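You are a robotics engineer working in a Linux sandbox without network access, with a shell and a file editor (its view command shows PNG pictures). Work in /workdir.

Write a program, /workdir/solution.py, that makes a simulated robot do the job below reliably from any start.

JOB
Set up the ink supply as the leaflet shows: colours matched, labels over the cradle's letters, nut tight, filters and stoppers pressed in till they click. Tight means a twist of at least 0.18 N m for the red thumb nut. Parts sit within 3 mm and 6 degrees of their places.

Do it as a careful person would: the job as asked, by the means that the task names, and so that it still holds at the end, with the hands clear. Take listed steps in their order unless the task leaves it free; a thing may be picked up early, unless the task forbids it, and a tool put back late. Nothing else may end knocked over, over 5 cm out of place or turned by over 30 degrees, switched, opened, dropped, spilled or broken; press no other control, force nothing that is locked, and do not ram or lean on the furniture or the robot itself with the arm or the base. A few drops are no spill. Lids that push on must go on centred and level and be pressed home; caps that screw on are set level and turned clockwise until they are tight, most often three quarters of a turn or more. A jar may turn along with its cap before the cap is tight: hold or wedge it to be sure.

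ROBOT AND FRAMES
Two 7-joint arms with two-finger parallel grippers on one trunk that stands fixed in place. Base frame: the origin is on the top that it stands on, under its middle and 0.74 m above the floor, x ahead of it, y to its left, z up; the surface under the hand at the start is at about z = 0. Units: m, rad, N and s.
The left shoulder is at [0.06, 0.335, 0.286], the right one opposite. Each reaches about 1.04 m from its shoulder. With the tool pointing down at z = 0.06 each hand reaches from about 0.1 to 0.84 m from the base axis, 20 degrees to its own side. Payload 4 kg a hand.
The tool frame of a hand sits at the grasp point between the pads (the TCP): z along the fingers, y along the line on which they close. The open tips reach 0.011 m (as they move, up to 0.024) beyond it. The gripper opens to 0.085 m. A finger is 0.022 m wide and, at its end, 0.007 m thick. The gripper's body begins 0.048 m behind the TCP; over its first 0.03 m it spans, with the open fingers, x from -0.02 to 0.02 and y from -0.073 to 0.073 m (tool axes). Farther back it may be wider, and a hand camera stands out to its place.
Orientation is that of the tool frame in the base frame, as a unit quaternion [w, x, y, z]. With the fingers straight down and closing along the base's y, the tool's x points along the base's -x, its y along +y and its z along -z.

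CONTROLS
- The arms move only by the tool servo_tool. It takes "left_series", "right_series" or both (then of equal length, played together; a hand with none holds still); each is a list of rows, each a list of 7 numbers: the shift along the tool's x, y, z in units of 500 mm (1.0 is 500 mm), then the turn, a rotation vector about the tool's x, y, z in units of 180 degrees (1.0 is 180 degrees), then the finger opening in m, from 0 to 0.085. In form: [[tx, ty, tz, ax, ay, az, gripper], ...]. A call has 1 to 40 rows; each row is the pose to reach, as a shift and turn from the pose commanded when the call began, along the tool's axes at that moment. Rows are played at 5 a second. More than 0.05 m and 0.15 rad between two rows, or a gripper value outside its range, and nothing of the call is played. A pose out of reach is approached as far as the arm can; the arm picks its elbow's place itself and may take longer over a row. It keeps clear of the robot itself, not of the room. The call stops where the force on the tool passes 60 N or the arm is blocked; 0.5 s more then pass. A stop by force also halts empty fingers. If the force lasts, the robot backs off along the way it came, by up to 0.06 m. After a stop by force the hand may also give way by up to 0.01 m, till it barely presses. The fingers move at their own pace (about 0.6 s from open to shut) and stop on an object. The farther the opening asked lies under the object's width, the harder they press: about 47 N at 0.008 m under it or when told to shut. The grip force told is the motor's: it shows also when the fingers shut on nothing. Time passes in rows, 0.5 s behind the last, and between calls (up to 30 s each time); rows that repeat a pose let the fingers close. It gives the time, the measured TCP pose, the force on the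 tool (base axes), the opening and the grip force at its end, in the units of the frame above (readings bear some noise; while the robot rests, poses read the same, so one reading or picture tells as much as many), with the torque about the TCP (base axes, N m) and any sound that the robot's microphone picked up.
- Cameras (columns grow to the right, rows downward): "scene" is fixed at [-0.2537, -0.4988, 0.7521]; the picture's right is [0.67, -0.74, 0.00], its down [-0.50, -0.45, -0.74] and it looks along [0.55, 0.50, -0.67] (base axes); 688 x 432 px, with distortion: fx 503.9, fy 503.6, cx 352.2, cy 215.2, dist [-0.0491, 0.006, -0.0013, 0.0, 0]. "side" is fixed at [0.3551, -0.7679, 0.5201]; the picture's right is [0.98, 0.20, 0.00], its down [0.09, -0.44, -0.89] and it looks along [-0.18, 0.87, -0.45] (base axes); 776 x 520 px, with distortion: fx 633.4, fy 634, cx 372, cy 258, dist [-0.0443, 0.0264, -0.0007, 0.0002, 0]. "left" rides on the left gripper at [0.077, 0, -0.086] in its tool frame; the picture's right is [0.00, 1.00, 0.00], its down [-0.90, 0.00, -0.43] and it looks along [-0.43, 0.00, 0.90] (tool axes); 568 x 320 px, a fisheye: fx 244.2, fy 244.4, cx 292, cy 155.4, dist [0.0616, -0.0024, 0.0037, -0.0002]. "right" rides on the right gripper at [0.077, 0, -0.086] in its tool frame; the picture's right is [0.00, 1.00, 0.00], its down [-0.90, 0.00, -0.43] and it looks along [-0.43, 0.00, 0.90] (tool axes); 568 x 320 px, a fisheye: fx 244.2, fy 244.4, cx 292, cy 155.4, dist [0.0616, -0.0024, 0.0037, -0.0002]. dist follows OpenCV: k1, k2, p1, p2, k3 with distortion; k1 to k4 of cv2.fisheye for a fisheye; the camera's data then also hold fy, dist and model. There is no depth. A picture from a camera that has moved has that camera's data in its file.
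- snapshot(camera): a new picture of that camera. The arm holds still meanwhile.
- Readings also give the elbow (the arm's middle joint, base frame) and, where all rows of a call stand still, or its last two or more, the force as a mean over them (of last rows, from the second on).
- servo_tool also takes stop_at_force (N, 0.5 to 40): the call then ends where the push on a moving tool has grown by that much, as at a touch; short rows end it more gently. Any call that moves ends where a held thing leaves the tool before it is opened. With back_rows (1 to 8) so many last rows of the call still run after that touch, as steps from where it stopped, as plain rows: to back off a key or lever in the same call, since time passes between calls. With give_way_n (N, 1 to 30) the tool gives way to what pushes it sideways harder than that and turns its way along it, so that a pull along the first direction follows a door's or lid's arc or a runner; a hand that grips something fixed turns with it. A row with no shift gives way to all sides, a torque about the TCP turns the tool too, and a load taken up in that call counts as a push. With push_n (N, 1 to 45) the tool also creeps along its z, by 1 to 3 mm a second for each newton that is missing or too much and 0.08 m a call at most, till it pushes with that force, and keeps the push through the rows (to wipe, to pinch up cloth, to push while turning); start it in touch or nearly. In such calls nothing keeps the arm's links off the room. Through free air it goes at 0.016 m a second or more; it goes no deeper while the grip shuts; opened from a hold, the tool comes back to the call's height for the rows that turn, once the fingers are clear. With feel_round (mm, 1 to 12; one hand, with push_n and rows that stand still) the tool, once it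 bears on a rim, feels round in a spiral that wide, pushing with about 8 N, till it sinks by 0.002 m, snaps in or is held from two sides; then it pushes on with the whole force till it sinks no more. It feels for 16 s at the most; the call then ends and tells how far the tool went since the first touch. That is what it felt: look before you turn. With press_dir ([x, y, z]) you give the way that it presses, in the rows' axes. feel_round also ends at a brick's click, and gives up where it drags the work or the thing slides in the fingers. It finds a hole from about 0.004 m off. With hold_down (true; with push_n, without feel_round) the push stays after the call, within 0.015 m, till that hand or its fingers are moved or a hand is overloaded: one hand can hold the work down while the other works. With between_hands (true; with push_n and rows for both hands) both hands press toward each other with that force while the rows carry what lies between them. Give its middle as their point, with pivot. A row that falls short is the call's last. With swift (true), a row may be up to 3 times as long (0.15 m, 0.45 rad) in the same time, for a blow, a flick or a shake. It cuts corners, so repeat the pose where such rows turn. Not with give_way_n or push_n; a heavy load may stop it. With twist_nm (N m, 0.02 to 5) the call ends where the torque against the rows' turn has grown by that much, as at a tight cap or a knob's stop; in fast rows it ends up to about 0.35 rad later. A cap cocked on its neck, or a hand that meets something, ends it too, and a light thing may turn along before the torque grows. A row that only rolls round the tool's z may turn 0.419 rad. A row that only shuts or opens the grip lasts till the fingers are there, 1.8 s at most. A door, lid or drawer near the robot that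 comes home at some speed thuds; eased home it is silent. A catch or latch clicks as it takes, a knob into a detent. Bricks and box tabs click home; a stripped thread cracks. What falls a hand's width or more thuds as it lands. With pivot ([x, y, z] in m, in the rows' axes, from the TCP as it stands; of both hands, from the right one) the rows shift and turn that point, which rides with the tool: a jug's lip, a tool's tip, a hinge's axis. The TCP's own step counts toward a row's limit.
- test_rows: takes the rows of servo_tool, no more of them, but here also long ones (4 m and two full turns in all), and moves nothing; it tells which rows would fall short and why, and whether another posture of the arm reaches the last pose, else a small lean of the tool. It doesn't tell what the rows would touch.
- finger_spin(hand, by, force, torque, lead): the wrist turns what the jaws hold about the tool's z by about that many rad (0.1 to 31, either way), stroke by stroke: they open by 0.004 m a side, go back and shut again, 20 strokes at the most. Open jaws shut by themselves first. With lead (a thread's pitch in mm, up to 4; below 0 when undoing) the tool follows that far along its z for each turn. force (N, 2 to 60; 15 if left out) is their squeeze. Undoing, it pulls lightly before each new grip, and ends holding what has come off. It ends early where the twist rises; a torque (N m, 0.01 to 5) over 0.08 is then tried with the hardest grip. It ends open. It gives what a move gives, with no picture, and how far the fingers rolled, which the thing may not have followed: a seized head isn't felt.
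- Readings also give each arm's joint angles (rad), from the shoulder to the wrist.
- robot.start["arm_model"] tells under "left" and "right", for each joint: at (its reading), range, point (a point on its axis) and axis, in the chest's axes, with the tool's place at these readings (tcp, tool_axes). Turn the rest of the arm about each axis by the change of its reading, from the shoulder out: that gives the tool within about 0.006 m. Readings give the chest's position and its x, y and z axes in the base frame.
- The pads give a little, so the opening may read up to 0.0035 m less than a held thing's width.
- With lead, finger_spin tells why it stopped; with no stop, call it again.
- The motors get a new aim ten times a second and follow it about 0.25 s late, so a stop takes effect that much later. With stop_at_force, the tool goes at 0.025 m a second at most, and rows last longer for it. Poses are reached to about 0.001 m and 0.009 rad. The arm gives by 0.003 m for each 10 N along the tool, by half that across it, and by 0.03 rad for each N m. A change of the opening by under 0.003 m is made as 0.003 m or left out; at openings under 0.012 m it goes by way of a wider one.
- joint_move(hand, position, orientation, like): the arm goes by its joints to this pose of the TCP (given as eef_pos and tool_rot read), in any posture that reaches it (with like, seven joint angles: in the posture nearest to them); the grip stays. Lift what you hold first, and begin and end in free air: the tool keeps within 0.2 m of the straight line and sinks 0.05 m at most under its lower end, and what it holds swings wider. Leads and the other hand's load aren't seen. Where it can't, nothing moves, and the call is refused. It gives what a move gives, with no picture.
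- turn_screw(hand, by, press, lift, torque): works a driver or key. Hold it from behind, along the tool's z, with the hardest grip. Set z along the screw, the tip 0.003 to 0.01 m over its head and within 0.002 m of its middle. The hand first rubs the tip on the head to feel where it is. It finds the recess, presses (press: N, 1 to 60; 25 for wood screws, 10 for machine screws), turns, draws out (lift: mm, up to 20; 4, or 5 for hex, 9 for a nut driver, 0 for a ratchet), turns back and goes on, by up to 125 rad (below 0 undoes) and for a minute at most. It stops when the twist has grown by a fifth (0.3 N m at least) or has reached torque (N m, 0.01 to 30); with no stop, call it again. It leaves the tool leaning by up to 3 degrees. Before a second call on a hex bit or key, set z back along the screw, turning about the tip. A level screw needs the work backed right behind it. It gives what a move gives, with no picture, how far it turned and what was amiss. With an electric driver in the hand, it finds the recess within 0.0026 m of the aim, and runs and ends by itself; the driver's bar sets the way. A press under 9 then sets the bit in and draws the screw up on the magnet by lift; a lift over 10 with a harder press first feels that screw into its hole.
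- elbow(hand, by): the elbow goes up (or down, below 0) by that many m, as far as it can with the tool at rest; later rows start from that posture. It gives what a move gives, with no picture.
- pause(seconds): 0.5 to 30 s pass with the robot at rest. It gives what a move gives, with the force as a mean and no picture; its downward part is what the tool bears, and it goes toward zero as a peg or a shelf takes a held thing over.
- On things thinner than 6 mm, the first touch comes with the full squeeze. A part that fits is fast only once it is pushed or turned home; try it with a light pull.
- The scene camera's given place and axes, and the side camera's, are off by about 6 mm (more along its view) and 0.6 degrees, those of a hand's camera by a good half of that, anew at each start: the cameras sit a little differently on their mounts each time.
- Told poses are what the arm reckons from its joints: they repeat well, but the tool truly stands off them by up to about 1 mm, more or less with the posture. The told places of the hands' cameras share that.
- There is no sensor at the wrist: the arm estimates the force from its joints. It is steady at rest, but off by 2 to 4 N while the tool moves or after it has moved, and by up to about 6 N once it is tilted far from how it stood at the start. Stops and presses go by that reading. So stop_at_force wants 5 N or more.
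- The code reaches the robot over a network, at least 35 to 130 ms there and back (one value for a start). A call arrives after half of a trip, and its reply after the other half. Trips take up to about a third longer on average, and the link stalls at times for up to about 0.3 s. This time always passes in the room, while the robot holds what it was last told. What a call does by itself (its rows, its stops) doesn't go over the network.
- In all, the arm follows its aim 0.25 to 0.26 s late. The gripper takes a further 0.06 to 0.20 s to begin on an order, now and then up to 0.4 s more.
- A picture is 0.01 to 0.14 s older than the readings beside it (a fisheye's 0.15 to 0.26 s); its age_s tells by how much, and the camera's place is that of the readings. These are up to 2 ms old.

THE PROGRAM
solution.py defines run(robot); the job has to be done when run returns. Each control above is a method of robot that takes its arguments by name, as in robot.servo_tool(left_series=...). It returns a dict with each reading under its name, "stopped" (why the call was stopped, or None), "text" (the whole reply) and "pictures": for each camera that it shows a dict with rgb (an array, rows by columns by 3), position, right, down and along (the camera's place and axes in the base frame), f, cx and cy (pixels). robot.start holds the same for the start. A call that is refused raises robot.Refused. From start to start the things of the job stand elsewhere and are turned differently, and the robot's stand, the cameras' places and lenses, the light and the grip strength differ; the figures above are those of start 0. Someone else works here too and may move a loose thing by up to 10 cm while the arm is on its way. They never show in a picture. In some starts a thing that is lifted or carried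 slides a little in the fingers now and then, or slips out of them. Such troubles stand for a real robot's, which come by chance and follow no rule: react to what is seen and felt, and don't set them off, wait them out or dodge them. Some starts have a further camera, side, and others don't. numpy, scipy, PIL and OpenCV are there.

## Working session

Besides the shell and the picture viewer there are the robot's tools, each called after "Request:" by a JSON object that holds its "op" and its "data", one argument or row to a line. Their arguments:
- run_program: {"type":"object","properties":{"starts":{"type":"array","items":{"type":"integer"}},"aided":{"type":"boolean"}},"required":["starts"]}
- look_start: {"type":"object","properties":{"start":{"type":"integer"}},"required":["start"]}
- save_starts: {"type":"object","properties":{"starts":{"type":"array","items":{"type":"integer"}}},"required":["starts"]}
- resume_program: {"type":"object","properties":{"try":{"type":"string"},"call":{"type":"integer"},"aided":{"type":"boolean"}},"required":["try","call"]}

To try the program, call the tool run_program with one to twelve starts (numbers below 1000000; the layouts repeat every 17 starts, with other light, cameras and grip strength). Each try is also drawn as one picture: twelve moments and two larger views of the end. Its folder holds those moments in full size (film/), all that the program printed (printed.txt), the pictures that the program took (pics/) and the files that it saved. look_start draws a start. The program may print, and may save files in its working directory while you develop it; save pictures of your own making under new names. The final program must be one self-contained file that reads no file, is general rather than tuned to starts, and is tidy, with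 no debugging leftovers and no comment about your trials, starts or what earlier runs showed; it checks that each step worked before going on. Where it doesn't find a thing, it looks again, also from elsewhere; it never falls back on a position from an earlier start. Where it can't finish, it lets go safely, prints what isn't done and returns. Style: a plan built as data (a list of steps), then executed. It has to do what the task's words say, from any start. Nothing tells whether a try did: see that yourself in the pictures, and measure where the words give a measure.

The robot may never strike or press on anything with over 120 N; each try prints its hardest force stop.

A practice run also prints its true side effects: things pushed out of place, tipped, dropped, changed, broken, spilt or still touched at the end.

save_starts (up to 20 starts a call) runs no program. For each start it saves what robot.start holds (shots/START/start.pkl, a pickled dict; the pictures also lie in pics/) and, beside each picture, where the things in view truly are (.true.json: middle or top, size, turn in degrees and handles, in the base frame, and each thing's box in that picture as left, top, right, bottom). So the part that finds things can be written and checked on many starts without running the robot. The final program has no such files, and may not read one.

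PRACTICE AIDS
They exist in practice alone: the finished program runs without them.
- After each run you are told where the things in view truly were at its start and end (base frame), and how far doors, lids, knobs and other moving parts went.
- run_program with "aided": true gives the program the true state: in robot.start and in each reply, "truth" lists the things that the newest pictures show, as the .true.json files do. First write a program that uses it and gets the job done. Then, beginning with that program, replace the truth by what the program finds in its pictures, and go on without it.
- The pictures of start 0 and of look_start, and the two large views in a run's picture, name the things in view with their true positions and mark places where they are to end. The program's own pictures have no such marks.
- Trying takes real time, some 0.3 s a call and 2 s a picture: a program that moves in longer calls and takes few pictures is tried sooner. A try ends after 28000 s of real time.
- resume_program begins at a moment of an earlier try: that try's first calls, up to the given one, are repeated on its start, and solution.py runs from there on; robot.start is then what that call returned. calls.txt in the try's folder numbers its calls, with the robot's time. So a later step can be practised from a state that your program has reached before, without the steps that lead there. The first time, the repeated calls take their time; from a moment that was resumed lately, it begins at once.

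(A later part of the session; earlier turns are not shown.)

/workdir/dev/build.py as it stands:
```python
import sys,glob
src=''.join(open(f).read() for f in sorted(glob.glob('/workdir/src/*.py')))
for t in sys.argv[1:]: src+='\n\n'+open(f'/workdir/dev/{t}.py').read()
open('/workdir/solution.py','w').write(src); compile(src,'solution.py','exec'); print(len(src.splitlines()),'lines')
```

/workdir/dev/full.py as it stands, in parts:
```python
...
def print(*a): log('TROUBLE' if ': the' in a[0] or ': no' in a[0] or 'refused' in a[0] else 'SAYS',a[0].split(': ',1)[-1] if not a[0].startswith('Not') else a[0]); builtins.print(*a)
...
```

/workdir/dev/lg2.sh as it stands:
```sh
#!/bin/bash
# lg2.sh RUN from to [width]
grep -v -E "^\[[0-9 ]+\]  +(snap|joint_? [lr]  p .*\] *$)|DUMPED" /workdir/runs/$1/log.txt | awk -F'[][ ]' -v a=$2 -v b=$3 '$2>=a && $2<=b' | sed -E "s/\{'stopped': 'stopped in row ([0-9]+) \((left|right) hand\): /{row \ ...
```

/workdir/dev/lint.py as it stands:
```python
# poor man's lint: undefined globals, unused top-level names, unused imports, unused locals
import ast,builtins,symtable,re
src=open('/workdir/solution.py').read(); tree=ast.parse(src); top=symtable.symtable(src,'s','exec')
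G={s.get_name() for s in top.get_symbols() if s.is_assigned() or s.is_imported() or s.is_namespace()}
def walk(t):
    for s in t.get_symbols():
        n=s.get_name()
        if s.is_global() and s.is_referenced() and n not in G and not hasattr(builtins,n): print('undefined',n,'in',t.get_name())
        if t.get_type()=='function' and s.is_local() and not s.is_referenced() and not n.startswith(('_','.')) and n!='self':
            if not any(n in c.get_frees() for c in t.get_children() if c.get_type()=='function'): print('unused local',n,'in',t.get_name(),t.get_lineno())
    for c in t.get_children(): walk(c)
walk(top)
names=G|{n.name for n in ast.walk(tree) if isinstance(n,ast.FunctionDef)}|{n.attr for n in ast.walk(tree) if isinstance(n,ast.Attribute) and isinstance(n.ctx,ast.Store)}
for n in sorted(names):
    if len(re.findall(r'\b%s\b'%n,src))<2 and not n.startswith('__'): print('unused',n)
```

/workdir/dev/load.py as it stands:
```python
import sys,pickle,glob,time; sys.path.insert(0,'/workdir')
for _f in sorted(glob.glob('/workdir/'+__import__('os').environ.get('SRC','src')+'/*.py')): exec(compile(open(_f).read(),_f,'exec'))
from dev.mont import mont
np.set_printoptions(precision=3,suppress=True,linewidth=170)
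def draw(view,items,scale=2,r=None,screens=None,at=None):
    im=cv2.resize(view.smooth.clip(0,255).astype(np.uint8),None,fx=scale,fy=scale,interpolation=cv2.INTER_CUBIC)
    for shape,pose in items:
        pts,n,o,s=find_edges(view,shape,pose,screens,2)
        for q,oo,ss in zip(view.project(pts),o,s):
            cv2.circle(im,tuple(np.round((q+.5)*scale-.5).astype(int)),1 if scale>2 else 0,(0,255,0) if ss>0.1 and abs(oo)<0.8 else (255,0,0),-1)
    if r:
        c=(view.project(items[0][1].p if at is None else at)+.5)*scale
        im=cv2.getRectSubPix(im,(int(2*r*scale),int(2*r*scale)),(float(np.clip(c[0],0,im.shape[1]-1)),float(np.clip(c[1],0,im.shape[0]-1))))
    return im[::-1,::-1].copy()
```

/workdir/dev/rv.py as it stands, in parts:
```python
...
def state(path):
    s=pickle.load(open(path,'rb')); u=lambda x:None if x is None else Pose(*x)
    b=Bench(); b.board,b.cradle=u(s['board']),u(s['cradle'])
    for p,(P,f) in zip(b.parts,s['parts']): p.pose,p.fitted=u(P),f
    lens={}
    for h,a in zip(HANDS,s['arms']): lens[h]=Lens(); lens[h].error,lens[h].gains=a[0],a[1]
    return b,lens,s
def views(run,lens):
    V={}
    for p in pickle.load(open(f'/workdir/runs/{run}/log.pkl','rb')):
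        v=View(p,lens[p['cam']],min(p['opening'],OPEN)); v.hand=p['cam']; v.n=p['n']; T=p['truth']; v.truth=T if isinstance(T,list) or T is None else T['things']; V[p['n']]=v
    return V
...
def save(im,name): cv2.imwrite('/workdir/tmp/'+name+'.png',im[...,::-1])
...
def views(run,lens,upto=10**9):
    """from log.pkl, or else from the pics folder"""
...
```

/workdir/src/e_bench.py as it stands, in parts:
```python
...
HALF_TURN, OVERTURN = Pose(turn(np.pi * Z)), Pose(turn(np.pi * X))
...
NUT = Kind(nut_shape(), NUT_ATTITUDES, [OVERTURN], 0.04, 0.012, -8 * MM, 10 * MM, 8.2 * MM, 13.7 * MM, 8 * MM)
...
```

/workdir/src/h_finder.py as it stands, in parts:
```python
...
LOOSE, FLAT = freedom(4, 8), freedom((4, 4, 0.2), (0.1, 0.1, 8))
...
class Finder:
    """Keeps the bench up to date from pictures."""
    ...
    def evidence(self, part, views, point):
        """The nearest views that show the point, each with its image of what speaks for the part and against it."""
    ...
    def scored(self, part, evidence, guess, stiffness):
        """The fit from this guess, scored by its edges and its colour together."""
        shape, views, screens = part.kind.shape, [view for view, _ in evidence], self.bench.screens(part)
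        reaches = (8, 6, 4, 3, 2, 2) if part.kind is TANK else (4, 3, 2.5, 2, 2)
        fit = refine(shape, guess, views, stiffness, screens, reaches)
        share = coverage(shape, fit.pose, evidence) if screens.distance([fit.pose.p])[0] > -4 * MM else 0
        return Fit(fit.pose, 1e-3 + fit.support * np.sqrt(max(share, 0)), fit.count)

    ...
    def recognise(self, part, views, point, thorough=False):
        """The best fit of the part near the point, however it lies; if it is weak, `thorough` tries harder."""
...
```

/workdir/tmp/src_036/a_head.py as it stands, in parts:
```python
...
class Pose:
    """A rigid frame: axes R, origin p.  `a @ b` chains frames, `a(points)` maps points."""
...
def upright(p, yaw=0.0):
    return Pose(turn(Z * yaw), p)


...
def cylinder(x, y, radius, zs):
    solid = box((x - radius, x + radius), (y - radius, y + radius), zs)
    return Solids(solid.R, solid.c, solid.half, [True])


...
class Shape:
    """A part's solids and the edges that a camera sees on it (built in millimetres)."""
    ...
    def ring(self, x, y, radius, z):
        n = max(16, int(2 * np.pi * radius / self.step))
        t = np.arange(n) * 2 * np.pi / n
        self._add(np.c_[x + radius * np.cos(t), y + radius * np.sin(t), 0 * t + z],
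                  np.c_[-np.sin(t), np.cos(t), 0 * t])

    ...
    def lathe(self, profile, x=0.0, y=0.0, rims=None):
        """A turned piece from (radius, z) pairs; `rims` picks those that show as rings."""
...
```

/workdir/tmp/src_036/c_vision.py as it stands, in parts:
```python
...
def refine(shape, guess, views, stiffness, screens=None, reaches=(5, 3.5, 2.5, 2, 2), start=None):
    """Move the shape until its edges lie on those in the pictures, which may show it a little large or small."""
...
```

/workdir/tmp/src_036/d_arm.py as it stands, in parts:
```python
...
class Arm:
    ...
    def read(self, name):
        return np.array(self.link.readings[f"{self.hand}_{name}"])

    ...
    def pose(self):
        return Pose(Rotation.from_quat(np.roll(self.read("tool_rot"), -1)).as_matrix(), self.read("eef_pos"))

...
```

```bash
cd /workdir; for f in dev/exp{5,6,7,8,9,10,11,12}.py; do echo "== $f"; cut -c1-170 $f | head -14; done; grep -h "located thumb nut" runs/0[23]*/log.txt | awk '{print $NF}' | sort | uniq -c;  grep -h "located .* tank " runs/0[23]*/log.txt | grep -v filter | awk '{print $NF}' | sort | uniq -c; grep -h "located .* stopper " runs/0[23]*/log.txt | awk '{print $NF}' | sort | uniq -c | sort -k1 -n -r | head -30
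```

```text
== dev/exp5.py
def retry(F,fn,*a):
    for k in range(4):
        try: return fn(*a)
        except Trouble as e:
            log('TROUBLE',e)
            arm=F.pilot.carrier
            if arm and not arm.holds: arm.load=None; arm.grip(0.05)
            if F.pilot.active: F.pilot.active.shift(0.04*Z)
    raise Trouble('gave up')
def _run(robot):
    F=restore(robot,'/workdir/runs/016_start20/s_survey.pkl'); P=F.bench.parts
    P[0].pose=upright((.31,.005,.051),81*DEG)
    arm,goal=F.offer(P[0]); arm.shift(np.array([.0015,.0018,0]),rest=2); log('miss',F.miss(arm,goal))
    log(F.insert(arm,goal)); F.let_go(arm); F.check_seated(arm,P[0],goal); dump(F,'p0')
== dev/exp6.py
def _run(robot):
    F=restore(robot,'/workdir/runs/017_start20/s_nut.pkl'); P=F.bench.parts; arm=F.pilot.carrier; _T['n']=316
    def foot():
        log('T',arm.read('ft_torque'),arm.joints[-1]); arm.look(); log([(t['centre'],t['yaw'],t['tilt'],t['foot_top_z']) for t in truths('nut')+truths('cradle')+truths('c
    foot()
    for tq in (0.25,0.35,0.5,0.7,1.0,1.5):
        r=arm.link.call('finger_spin',hand=arm.hand,by=1,torque=tq,lead=1.0); log(r['stopped']); foot()
== dev/exp7.py
def near_truth(part,goal):
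    T=truths(tname(part)); t=min(T,key=lambda t:np.linalg.norm(t['centre']-goal.p)); return t['centre'],t['tilt'],t['foot_top_z']
def retry(F,fn,*a):
    for k in range(4):
        try: return fn(*a)
        except Trouble as e:
            log('TROUBLE',e)
            if 'joint_move' in str(e):
                k=_T['refused']; arm=F.pilot.active; q0=arm.joints; q1=np.array(k['like'])
                log('limits',arm.chain.limits); log([arm.chain.place(q)[2].p for q in np.linspace(q0,q1,5)])
                T=Pose(Rotation.from_quat(np.roll(k['orientation'],-1)).as_matrix(),k['position']); m=arm.pose.inv()@T
                r=arm.link.robot.test_rows(**{arm.hand+'_series':[[*(m.p/.5),*(rotvec(m.R)/np.pi),arm.opening]]}); log(r['text'])
            arm=F.pilot.carrier
            if arm and not arm.holds: arm.load=None; arm.grip(0.05)
== dev/exp8.py
def _run(robot):
    F=restore(robot,'/workdir/runs/018_start20/s_p5.pkl'); arm=F.pilot.arms[1]; arm.opening=0.008
    log(arm.joints,fmt(arm.pose))
    q1=np.array([ 1.2 ,  0.58,  0.  ,  1.92, -2.07, -1.06,  0.75]); q0=arm.joints
    T=arm.chain.place(q1)[2]
    def tr(T,q,**k):
        try:
            a=dict(hand='right',position=T.p.tolist(),orientation=np.roll(Rotation.from_matrix(T.R).as_quat(),1).tolist())
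            if q is not None: a['like']=q.tolist()
            arm.link.call('joint_move',**a); log('asked',q); return True
        except Trouble: return False
    for s in (1,.8,.6,.4,.2):
        q=q0+s*(q1-q0); log('share',s,q)
        if tr(arm.chain.place(q)[2],q): break
== dev/exp9.py
def _run(robot):
    F=Fitter(robot); arm=F.pilot.arms[1]; _T['q']=1
    for z,yaw in ((0.19,0),(0.19,1.2)):
        R=turn(Z*yaw)@DOWN
        arm.glide(Pose(R,(0.36,-0.356,z)),rest=3)
        for x in (0.30,0.28,0.26,0.24,0.22,0.20,0.18):
            T=Pose(R,(x,-0.356,z)); r=arm.glide(T,rest=3); log(x,arm.pose.gap(T),r['stopped'],'model',len(arm.chain.postures(T)[0]),arm.read('ft_force'))
    arm.glide(Pose(DOWN,(0.36,-0.356,.19)),rest=3)
    for x,z in ((0.33,0.025),(0.31,0.025),(0.30,0.025),(0.29,0.025),(0.29,0.122),(0.27,0.122),(0.26,0.122)):
        T=Pose(DOWN,(x,-0.356,z)); m=arm.pose.inv()@T
        r=robot.test_rows(right_series=[[*(m.p/.5),*(rotvec(m.R)/np.pi),.05]]); log(x,z,r['text'])
== dev/exp10.py
_p0=Fitter.press; _cnt=[0]
def _p1(arm):
    if arm.load and arm.load.name in ('filter of the cyan tank','cyan stopper'): return False
    return _p0(arm)
Fitter.press=staticmethod(_p1)
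_run=resumed('/workdir/runs/023_start20/s_over6.pkl')
== dev/exp11.py
_run=resumed('/workdir/runs/025_start20/s_p7.pkl')
== dev/exp12.py
def _run(robot):
    F=restore(robot,'/workdir/runs/032_start88/s_p13.pkl'); pil=F.pilot
    for arm in pil.arms[::-1]:
        R=turn(Y*40*DEG)@DOWN@turn(Z*np.pi)
        log('z',R[:,2],'x',R[:,0])
        tool=Pose(R,(0.19,-0.335,0.07))
        try:
            pil.travel(arm,tool,0.0,tool.shifted(-0.05*X))
            for k in range(7):
                r=arm.shift(-0.01*X,stride=0.002,stop_at_force=7,rest=2)
                log('gap',COLUMN.placed(upright((0.06,-0.335,0))).distance(arm.pose(hand_body(0.0).points)).min()*1000,r['text'][-300:].replace('\n',' | '))
                if r['stopped']: break
            arm.glide(tool)
        except Trouble as e: log('TROUBLE',e)
     30 0/0
      1 0/2
      2 0/3
      3 0/4
      2 0/5
      2 0/6
      1 0/8
      3 180/0
    196 0/0
      2 30/30
      2 39/39
      1 48/48
      1 48/49
      1 49/48
      1 49/49
      3 54/54
      2 90/90
    179 91/90
      4 0/0
      3 180/180
      2 92/90
      1 91/95
      1 91/92
      1 91/91
      1 91/89
```

```bash
cd /workdir; grep "located thumb nut.*180/0" runs/0[23]*/log.txt | cut -c1-170; grep "located .* stopper .*180/180" runs/0[23]*/log.txt | cut -c1-170; grep -n "nut" truth_all.txt | cut -c1-100
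```

```text
runs/029_start56/log.txt:[302 755] located thumb nut [ 316.25 -109.03   17.14] z[-0.  0.  1.] yaw 0.0 ERR [ 0.2 -2.   0.1] tilt 180/0
runs/029_start56/log.txt:[335 821] located thumb nut [303.35 -32.12  17.19] z[ 0. -0.  1.] yaw 16.0 ERR [-0.6 -2.1  0.2] tilt 180/0
runs/029_start56/log.txt:[381 1026] located thumb nut [244.1  101.5  124.23] z[ 0. -0.  1.] yaw 0.0 ERR [-1.9  1.5  0.2] tilt 180/0
runs/030_start84/log.txt:[518 1369] located cyan stopper [ 216.21 -529.44    6.31] z[ 0.  0. -1.] yaw -180.0 ERR [-0.8  0.6 -0.2] tilt 180/180
runs/030_start84/log.txt:[541 1434] located cyan stopper [ 264.75 -270.52   15.42] z[-0.  0. -1.] yaw -179.8 ERR [-0.3 -0.5 -0.1] tilt 180/180
runs/035_start86/log.txt:[164 412] located black stopper [ 210.55 -586.98    6.37] z[-0. -0. -1.] yaw 180.0 ERR [-2.5  1.  -0.1] tilt 180/180
15:   red thumb nut      0.398 -0.012 0.017 -30.0 0 
32:   red thumb nut      0.425 -0.567 0.017 -108.0 0 
49:   red thumb nut      0.448 -0.189 0.017 164.0 0 
65:   red thumb nut      0.355 -0.174 0.017 46.0 0 
83:   red thumb nut      0.378 -0.023 0.017 95.0 0 
100:   red thumb nut      0.386 0.056 0.017 99.0 0 
117:   red thumb nut      0.456 -0.127 0.017 -100.0 0 
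134:   red thumb nut      0.387 -0.496 0.017 72.0 0 
150:   red thumb nut      0.499 -0.119 0.017 -19.0 0 
168:   red thumb nut      0.426 -0.295 0.017 24.0 0 
185:   red thumb nut      0.472 -0.154 0.017 90.0 0 
201:   red thumb nut      0.481 -0.115 0.017 -139.0 0 
219:   red thumb nut      0.279 -0.155 0.017 -70.0 0 
236:   red thumb nut      0.403 -0.17 0.017 54.0 0 
253:   red thumb nut      0.482 -0.234 0.017 95.0 0 
270:   red thumb nut      0.41 -0.36 0.017 90.0 0 
287:   red thumb nut      0.395 -0.556 0.017 -33.0 0 
```

```bash
cd /workdir; export OMP_NUM_THREADS=1; ls runs/029_start56 | tr '\n' ' '; bash dev/lg2.sh 029_start56 270 340 170 | cut -c1-170 | head -30; cat > dev/t83.py <<'E'
exec(open('/workdir/dev/rv.py').read())
ims=[]; run='029_start56'
b,lens,s=state(f'runs/{run}/s_p4.pkl'); V=views(run,lens,340)
for n,at in ((302,(.31625,-.10903,.017)),(335,(.30335,-.03212,.017))):
    vs=[V[k] for k in sorted(V) if k<=n][-2:]
    nut=b.parts[5]; F=Finder(None,b); nut.pose=upright(at)
    fit=F.recognise(nut,vs,nut.middle,True); print(fit.pose.p,fit.pose.R[:,2],fit.support)
    ev=F.evidence(nut,vs,nut.middle)
    f=[F.scored(nut,ev,upright(at)@t,FLAT) for t in (Pose(),OVERTURN)]; print([(x.pose.p,x.support,x.count) for x in f])
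    ims.append(np.hstack([draw(v,it,5,r=32,at=np.array(at)) for v in vs for it in ([],[(NUT.shape,f[0].pose)],[(NUT.shape,f[1].pose)])]))
save(np.vstack(ims),'a')
E
python3 dev/t83.py
```

```text
log.txt pics printed.txt s_p0.pkl s_p1.pkl s_p2.pkl s_p3.pkl s_p4.pkl s_r260.pkl s_r326.pkl s_r373.pkl s_r402.pkl s_survey.pkl solution.py [297 738] search 115s: [('thumb nut', [316, -108, 17]), ('filter of', [213, 6, 17]), ('filter of', [287, -198, 17]), ('filter of', [397, -7, 17]), ('filter of', [392, 169
[302 755] located thumb nut [ 316.25 -109.03 17.14] z[-0. 0. 1.] yaw 0.0 ERR [ 0.2 -2. 0.1] tilt 180/0
[302 755] plan 0s thumb nut right cost 0.7 final 1 lean 0 w 27.4+12 goal [243.15 99.27 124. ] z[0. 0. 1.] yaw -1.4
[304 759] confirm thumb nut 0.42 n 89 moved [1.71 0.25 0.02] [-0.11 0.07 0. ] ERR [ 2. -1.8 0.2] tilt 180/0
[306 763] servo r {saf: 7} p [ 318.8 -108.7 36.7] F [-0. 0. 1.] w 39.5 
[308 767] servo r {saf: 25} p [ 318.7 -108.8 77.3] F [-1. 0. 1.] w 26.0 
[312 773] in_hand 0.19 n 64 moved [ 1.01 -0.37 0.63] [-0.02 5.72 0. ] ERR [ 0.7 -0.2 0.3] tilt 180/6
[312 773] base_in ['0.58/154'] moved [ 2.03 -2.41 0.36] [ 0.01 -0.03 0.11] load rel [-3.55 1.29 20.87] mm [-0.2 5.63 -0.45] deg
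[314 777] servo r {saf: 7} p [244.5 97.5 159.3] F [-1. -0. 1.] w 26.0 
[315 777] in_hand 0.21 n 63 moved [-1.15 0.5 -0.72] [ 0.14 -0.27 -0.02] ERR [ 1.9 -0. 0.5] tilt 174/1
[315 777] base_in ['0.72/105'] moved [-0.12 -0.12 0.38] [ 0.03 -0.06 0.06] load rel [ 0.98 0.94 15.31] mm [-0.21 -0.34 -0.04] deg
[321 786] servo r {saf: 7} p [243.2 97. 153.8] F [-1. 1. 3.] w 26.0 {row 7 FORCE} 
[321 786] lower: short 9.8
[322 797] servo r {'push_n': 9, 'feel_round': 3, } p [244.7 99. 144.2] F [-1. 1. 3.] w 26.0 {row 5 it sank and bears again, or is held from two sides} ['the right tool we
[323 798] servo r {saf: 7} p [244.8 98.9 144.2] F [-1. 1. 2.] w 26.0 {row 6 FORCE} 
[323 798] lower: short 0.2
[324 798] in_hand 0.20 n 66 moved [-0.53 0.42 -0.28] [ 0.05 -3.04 -0. ] ERR [2.2 0.8 0.8] tilt 177/3
[324 798] base_in ['0.74/93'] moved [-0.08 -0.14 0.44] [ 0.02 -0.05 -0.05] load rel [1.48 3.07 0.45] mm [ 0.32 -2.47 -0.55] deg
[324 798] TROUBLE the thumb nut caught on its way in
[326 802] plan 4s thumb nut right cost 0.5 final 0 lean 2 w 27.4+12 goal [305.57 -30.74 17. ] z[0. 0. 1.] yaw -45.0
[329 813] servo r {saf: 7} p [304.7 -30.7 36.8] F [-2. -0. 6.] w 26.0 
[335 821] located thumb nut [303.35 -32.12 17.19] z[ 0. -0. 1.] yaw 16.0 ERR [-0.6 -2.1 0.2] tilt 180/0
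[335 821] plan 0s thumb nut right cost 0.1 final 1 lean 0 w 27.4+12 goal [245.06 96.73 124. ] z[0. 0. 1.] yaw -31.2
[337 825] confirm thumb nut 0.47 n 90 moved [-0.51 0.05 0.04] [ 0.07 0.04 -0. ] ERR [-1.2 -2.1 0.2] tilt 180/0
[339 828] servo r {saf: 7} p [303.3 -31.8 36.7] F [-1. -0. 2.] w 40.0 
[ 0.316 -0.109  0.017] [ 0. -0. -1.] 0.49808056482070345
[(array([ 0.316, -0.108,  0.017]), np.float64(0.36610296359928035), 224), (array([ 0.316, -0.109,  0.017]), np.float64(0.5000034138364319), 298)]
[ 0.303 -0.032  0.017] [-0. -0. -1.] 0.4709850802025687
[(array([ 0.304, -0.031,  0.017]), np.float64(0.35120161668838407), 223), (array([ 0.303, -0.032,  0.017]), np.float64(0.46627783464502787), 298)]
```

View /workdir/tmp/a.png

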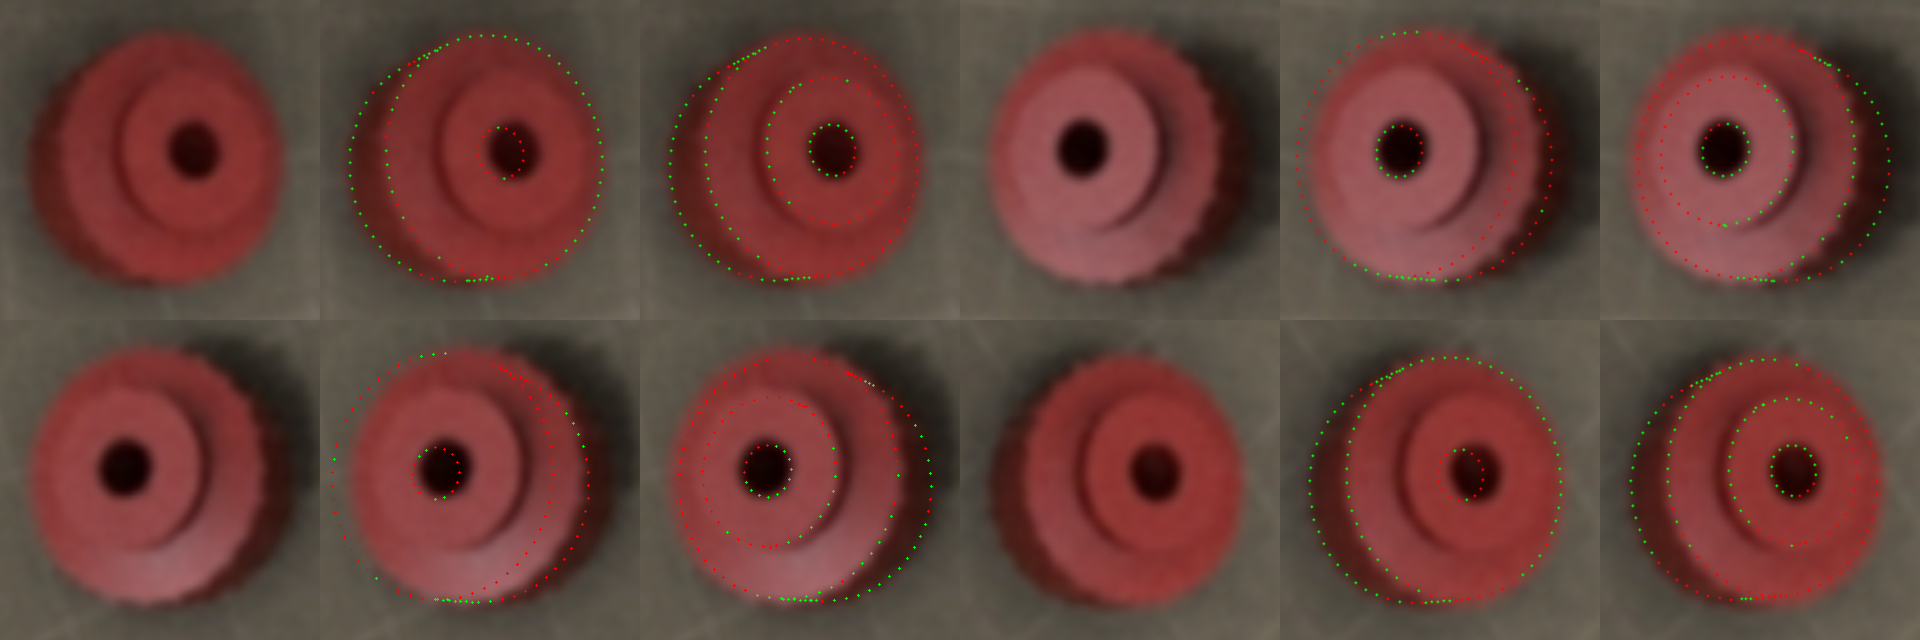

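```bash
cd /workdir; export OMP_NUM_THREADS=1; cat > dev/t83.py <<'E'
exec(open('/workdir/dev/rv.py').read())
run='029_start56'
b,lens,s=state(f'runs/{run}/s_p4.pkl'); V=views(run,lens,340)
def shape(r,h):
    s = Shape(1.5)
    s.lathe([(r, -8), (r, h)], rims=[0])
    s.lathe([(13.4, h), (13.4, 7.2)])
    s.solids += cylinder(0, 0, 12.6, (0, 8))
    for z in (-8, 8): s.ring(0, 0, 2.8, z)
    return s
for r in (8,8.4,8.7,9,9.3):
  row=[]
  for h in (-4.5,-3.7,-3,-2.3):
    sc=0
    for n,at in ((302,(.31625,-.10903,.017)),(335,(.30335,-.03212,.017))):
        for v in [V[k] for k in sorted(V) if k<=n][-2:]: sc+=refine(shape(r,h),upright(at)@OVERTURN,[v],FLAT,None,(4,3,2.5,2,2)).support/4
    row.append(sc)
  print(r,np.array(row))
E
python3 dev/t83.py; grep -n "DUMPED p4" runs/036_*/log.txt; grep -c TROUBLE runs/036_*/log.txt
```

```text
8 [0.524 0.477 0.458 0.429]
8.4 [0.568 0.519 0.505 0.494]
8.7 [0.512 0.478 0.474 0.467]
9 [0.456 0.444 0.432 0.418]
9.3 [0.451 0.453 0.428 0.405]
runs/036_start109/log.txt:376:[268 660] DUMPED p4 call 268
runs/036_start115/log.txt:331:[260 627] DUMPED p4 call 260
runs/036_start209/log.txt:282:[215 497] DUMPED p4 call 215
runs/036_start213/log.txt:280:[210 512] DUMPED p4 call 210
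runs/036_start215/log.txt:268:[203 454] DUMPED p4 call 203
runs/036_start109/log.txt:3
runs/036_start115/log.txt:3
runs/036_start209/log.txt:0
runs/036_start213/log.txt:0
runs/036_start215/log.txt:1
runs/036_start220/log.txt:13
```

```bash
cd /workdir && python3 dev/build.py && python3 dev/lint.py | grep -v "unused local"; wc -l solution.py; awk 'length>120' solution.py | head; ls runs | tail -5; free -g
```

```text
2355 lines
2355 solution.py
036_start220
037_start220
038_start220
039_start220
fake
               total        used        free      shared  buff/cache   available
Mem:               3           0           3           0           0           3
Swap:              0           0           0
```

```bash
cd /workdir && diff -r tmp/src_036 src | head -400
```

```text
diff -r tmp/src_036/e_bench.py src/e_bench.py
40,41c40,42
< BAR = Kind(bar_shape(), attitudes(60, (0, 0), (90, 0), (0, 15), (0, 32)),
<            [Pose(p=x * MM * X) for x in range(-42, 43, 6) if x], 0.03, 0.085, -5 * MM, 20 * MM, 9 * MM)
---
> BAR_TWINS = [Pose(turn(np.pi / 2 * X))] + [Pose(p=x * MM * X) for x in range(-42, 43, 6) if x]
> BAR = Kind(bar_shape(), attitudes(60, (0, 0), (90, 0), (0, 15), (0, 32)), BAR_TWINS, 0.03, 0.085,
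>            -5 * MM, 20 * MM, 9 * MM)
190c191
<         solids = solids.under((*point[:2], max(point[2], 0) + 0.012), 0.03)
---
>         solids = solids.under((*point[:2], max(point[2], 0) + 0.012), max(part.kind.slack, 0.03))
diff -r tmp/src_036/f_pilot.py src/f_pilot.py
50a51,53
>     def snags_at(self, arm, pose):
>         return sum(other is arm and np.less(pose.gap(snag), (0.03, 0.15)).all() for other, snag in self.snags)
> 
54,55c57
<         snags = sum(other is arm and np.less(pose.gap(snag), (0.03, 0.15)).all() for other, snag in self.snags)
<         costs = strain + 0.15 * np.abs(q - before).max(1, initial=0) + 2 * snags
---
>         costs = strain + 0.15 * np.abs(q - before).max(1, initial=0) + 2 * self.snags_at(arm, pose)
diff -r tmp/src_036/g_grips.py src/g_grips.py
87a88
>         give = width - np.ptp(points, axis=0).min()
98c99
<                 grips += grips_at(tips, pointing, closing, width, cost, False, margin * MM, width - 2 * kind.radius)
---
>                 grips += grips_at(tips, pointing, closing, width, cost, False, margin * MM, give)
121c122
<     """Across its width; or across its height, so as to tip it back when it lies on its side."""
---
>     """Across its width; or by one edge, so as to tip it back when it lies on its side."""
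127c128
<             grips += grips_at(x * X + 2 * MM * side, turn(Z * lean) @ side, Z, 0.010, cost, False)
---
>             grips += grips_at(x * X - 2 * MM * side, turn(Z * lean) @ side, Z, 0.010, cost, False, 7 * MM)
154,155c155,156
<     if kind is BAR and lies(pose):
<         rests += [(2, spin.R @ turn(X * roll)) for spin in spins(4) for roll in (0.6, -0.6)]
---
>     if kind is BAR and lies(pose):      # let go past its tipping point, it comes to lie flat
>         rests += [(2, spin.R @ turn(X * roll * DEG)) for spin in spins(8) for roll in (43, -43)]
233c234
<                     if self.pilot.ease(arm, tool, hand, arm.joints)[0] < np.inf:
---
>                     if not self.pilot.snags_at(arm, tool) and self.pilot.ease(arm, tool, hand, arm.joints)[0] < np.inf:
295,297c296,298
<     def onward(self, pose):
<         """What it would cost to fit the part from this pose; at most the price of yet another rest."""
<         return min(self.fitting(self.pickings(pose, True)).cost, DETOUR)
---
>     def onward(self, rest, origin):
>         """What it would cost to fit the part from the rest; at most another detour, dearer if it was hardly turned."""
>         return min(self.fitting(self.pickings(rest, True)).cost, DETOUR + 3 * (origin.gap(rest)[1] < 1.2))
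304c305
<             flat = [(cost + self.onward(rest), rest) for cost, rest in flat]
---
>             flat = [(cost + self.onward(rest, pose), rest) for cost, rest in flat]
diff -r tmp/src_036/h_finder.py src/h_finder.py
216,221c216,227
<     def polished(self, part, evidence, guess):
<         """The fit from this guess, or the one flat on the surface if that does about as well."""
<         fit = self.scored(part, evidence, guess, LOOSE)
<         flat = self.rested(part, fit.pose)
<         flat = flat and self.scored(part, evidence, flat, FLAT)
<         return flat if flat and flat.support > 0.85 * fit.support else fit
---
>     def polished(self, part, evidence, views, pose):
>         """The best fit from this pose and from its twins; one that is flat on a surface is believed more readily."""
>         twins = [start @ twin for start in (pose, self.rested(part, pose)) if start for twin in part.kind.twins]
>         leaning = [self.scored(part, evidence, guess, LOOSE) for guess in [pose] + twins]
>         flat = [self.scored(part, evidence, guess, FLAT) for fit in leaning if (guess := self.rested(part, fit.pose))]
>         belief = 0.6 if part.kind is BAR else 0.85      # the bar's sides hardly show, which flatters a rolled fit
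> 
>         def merit(fit):
>             label = self.label_votes(part, fit.pose, views) if part.kind is TANK else 0
>             return fit.support * (1 if fit in flat else belief) + 0.1 * label
> 
>         return max(leaning + flat, key=merit)
235c241,242
<         fits += [self.scored(part, evidence, guess, FLAT) for guess in flat[:3]]
---
>         best_of_each_side = {np.abs(guess.R[2]).argmax(): guess for guess in flat[::-1]}.values()
>         fits += [self.scored(part, evidence, guess, FLAT) for guess in dict.fromkeys([*flat[:3], *best_of_each_side])]
243,246c250,251
<         best = strongest(fits).pose
<         guesses = [best] + [pose @ twin for pose in (best, self.rested(part, best)) if pose for twin in kind.twins]
<         return max((self.polished(part, evidence, guess) for guess in guesses),
<                    key=lambda fit: fit.support + (0.1 * self.label_votes(part, fit.pose, views) if kind is TANK else 0))
---
>         best = self.polished(part, evidence, views, strongest(fits).pose)
>         return self.polished(part, evidence, views, best.pose) if thorough and best.support < 0.5 else best
diff -r tmp/src_036/i_fitter.py src/i_fitter.py
114a115,116
>         if self.setbacks[part] % 4 == 3 and not self.pilot.carrier:     # something else may have got in the way
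>             self.finder.search([part])
183a186,187
>         if abs(arm.pose.R[2, 1]) > 0.5:     # one finger lies under it
>             arm.shift(-0.012 * arm.pose.R[:, 2], stride=0.004)
191c195,196
<         arm.glide(tool.shifted(-1 * MM * Z), stride=0.003, stop_at_force=TOUCH)
---
>         beyond = 9 * MM if arm.load.kind is BAR else 1 * MM     # a tipped bar has to bear on its edge
>         arm.glide(tool.shifted(-beyond * Z), stride=0.003, stop_at_force=TOUCH)
```

```bash
cd /workdir && cp solution.py tmp/solution_040.py && cp -r src tmp/src_040 && md5sum solution.py && head -40 solution.py
```

```text
0411e63fb33bb2ca063b79cd97571f0c  solution.py
"""Set up the ink supply: tanks, clamp bar, thumb nut, air filters, stoppers."""
import itertools
from collections import Counter
from collections.abc import Callable
from contextlib import contextmanager, suppress
from dataclasses import dataclass, replace
from functools import cached_property, lru_cache

import cv2
import numpy as np
from scipy.linalg import block_diag
from scipy.spatial import ConvexHull
from scipy.spatial.transform import Rotation

MM = 0.001
DEG = np.pi / 180
X, Y, Z = np.eye(3)
HANDS = ("left", "right")


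class Trouble(Exception):
    """A move or a look did not go as meant; the step may be tried again."""


MISHAPS = (Trouble, ValueError, LookupError, cv2.error)     # pictures that show too little can upset the sums, too


# ---------------------------------------------------------------- geometry

def unit(v):
    v = np.asarray(v, float)
    return v / np.maximum(np.linalg.norm(v, axis=-1, keepdims=True), 1e-12)


def turn(rotvec):
    return Rotation.from_rotvec(rotvec).as_matrix()


def rotvec(R):
    return Rotation.from_matrix(R).as_rotvec()
```

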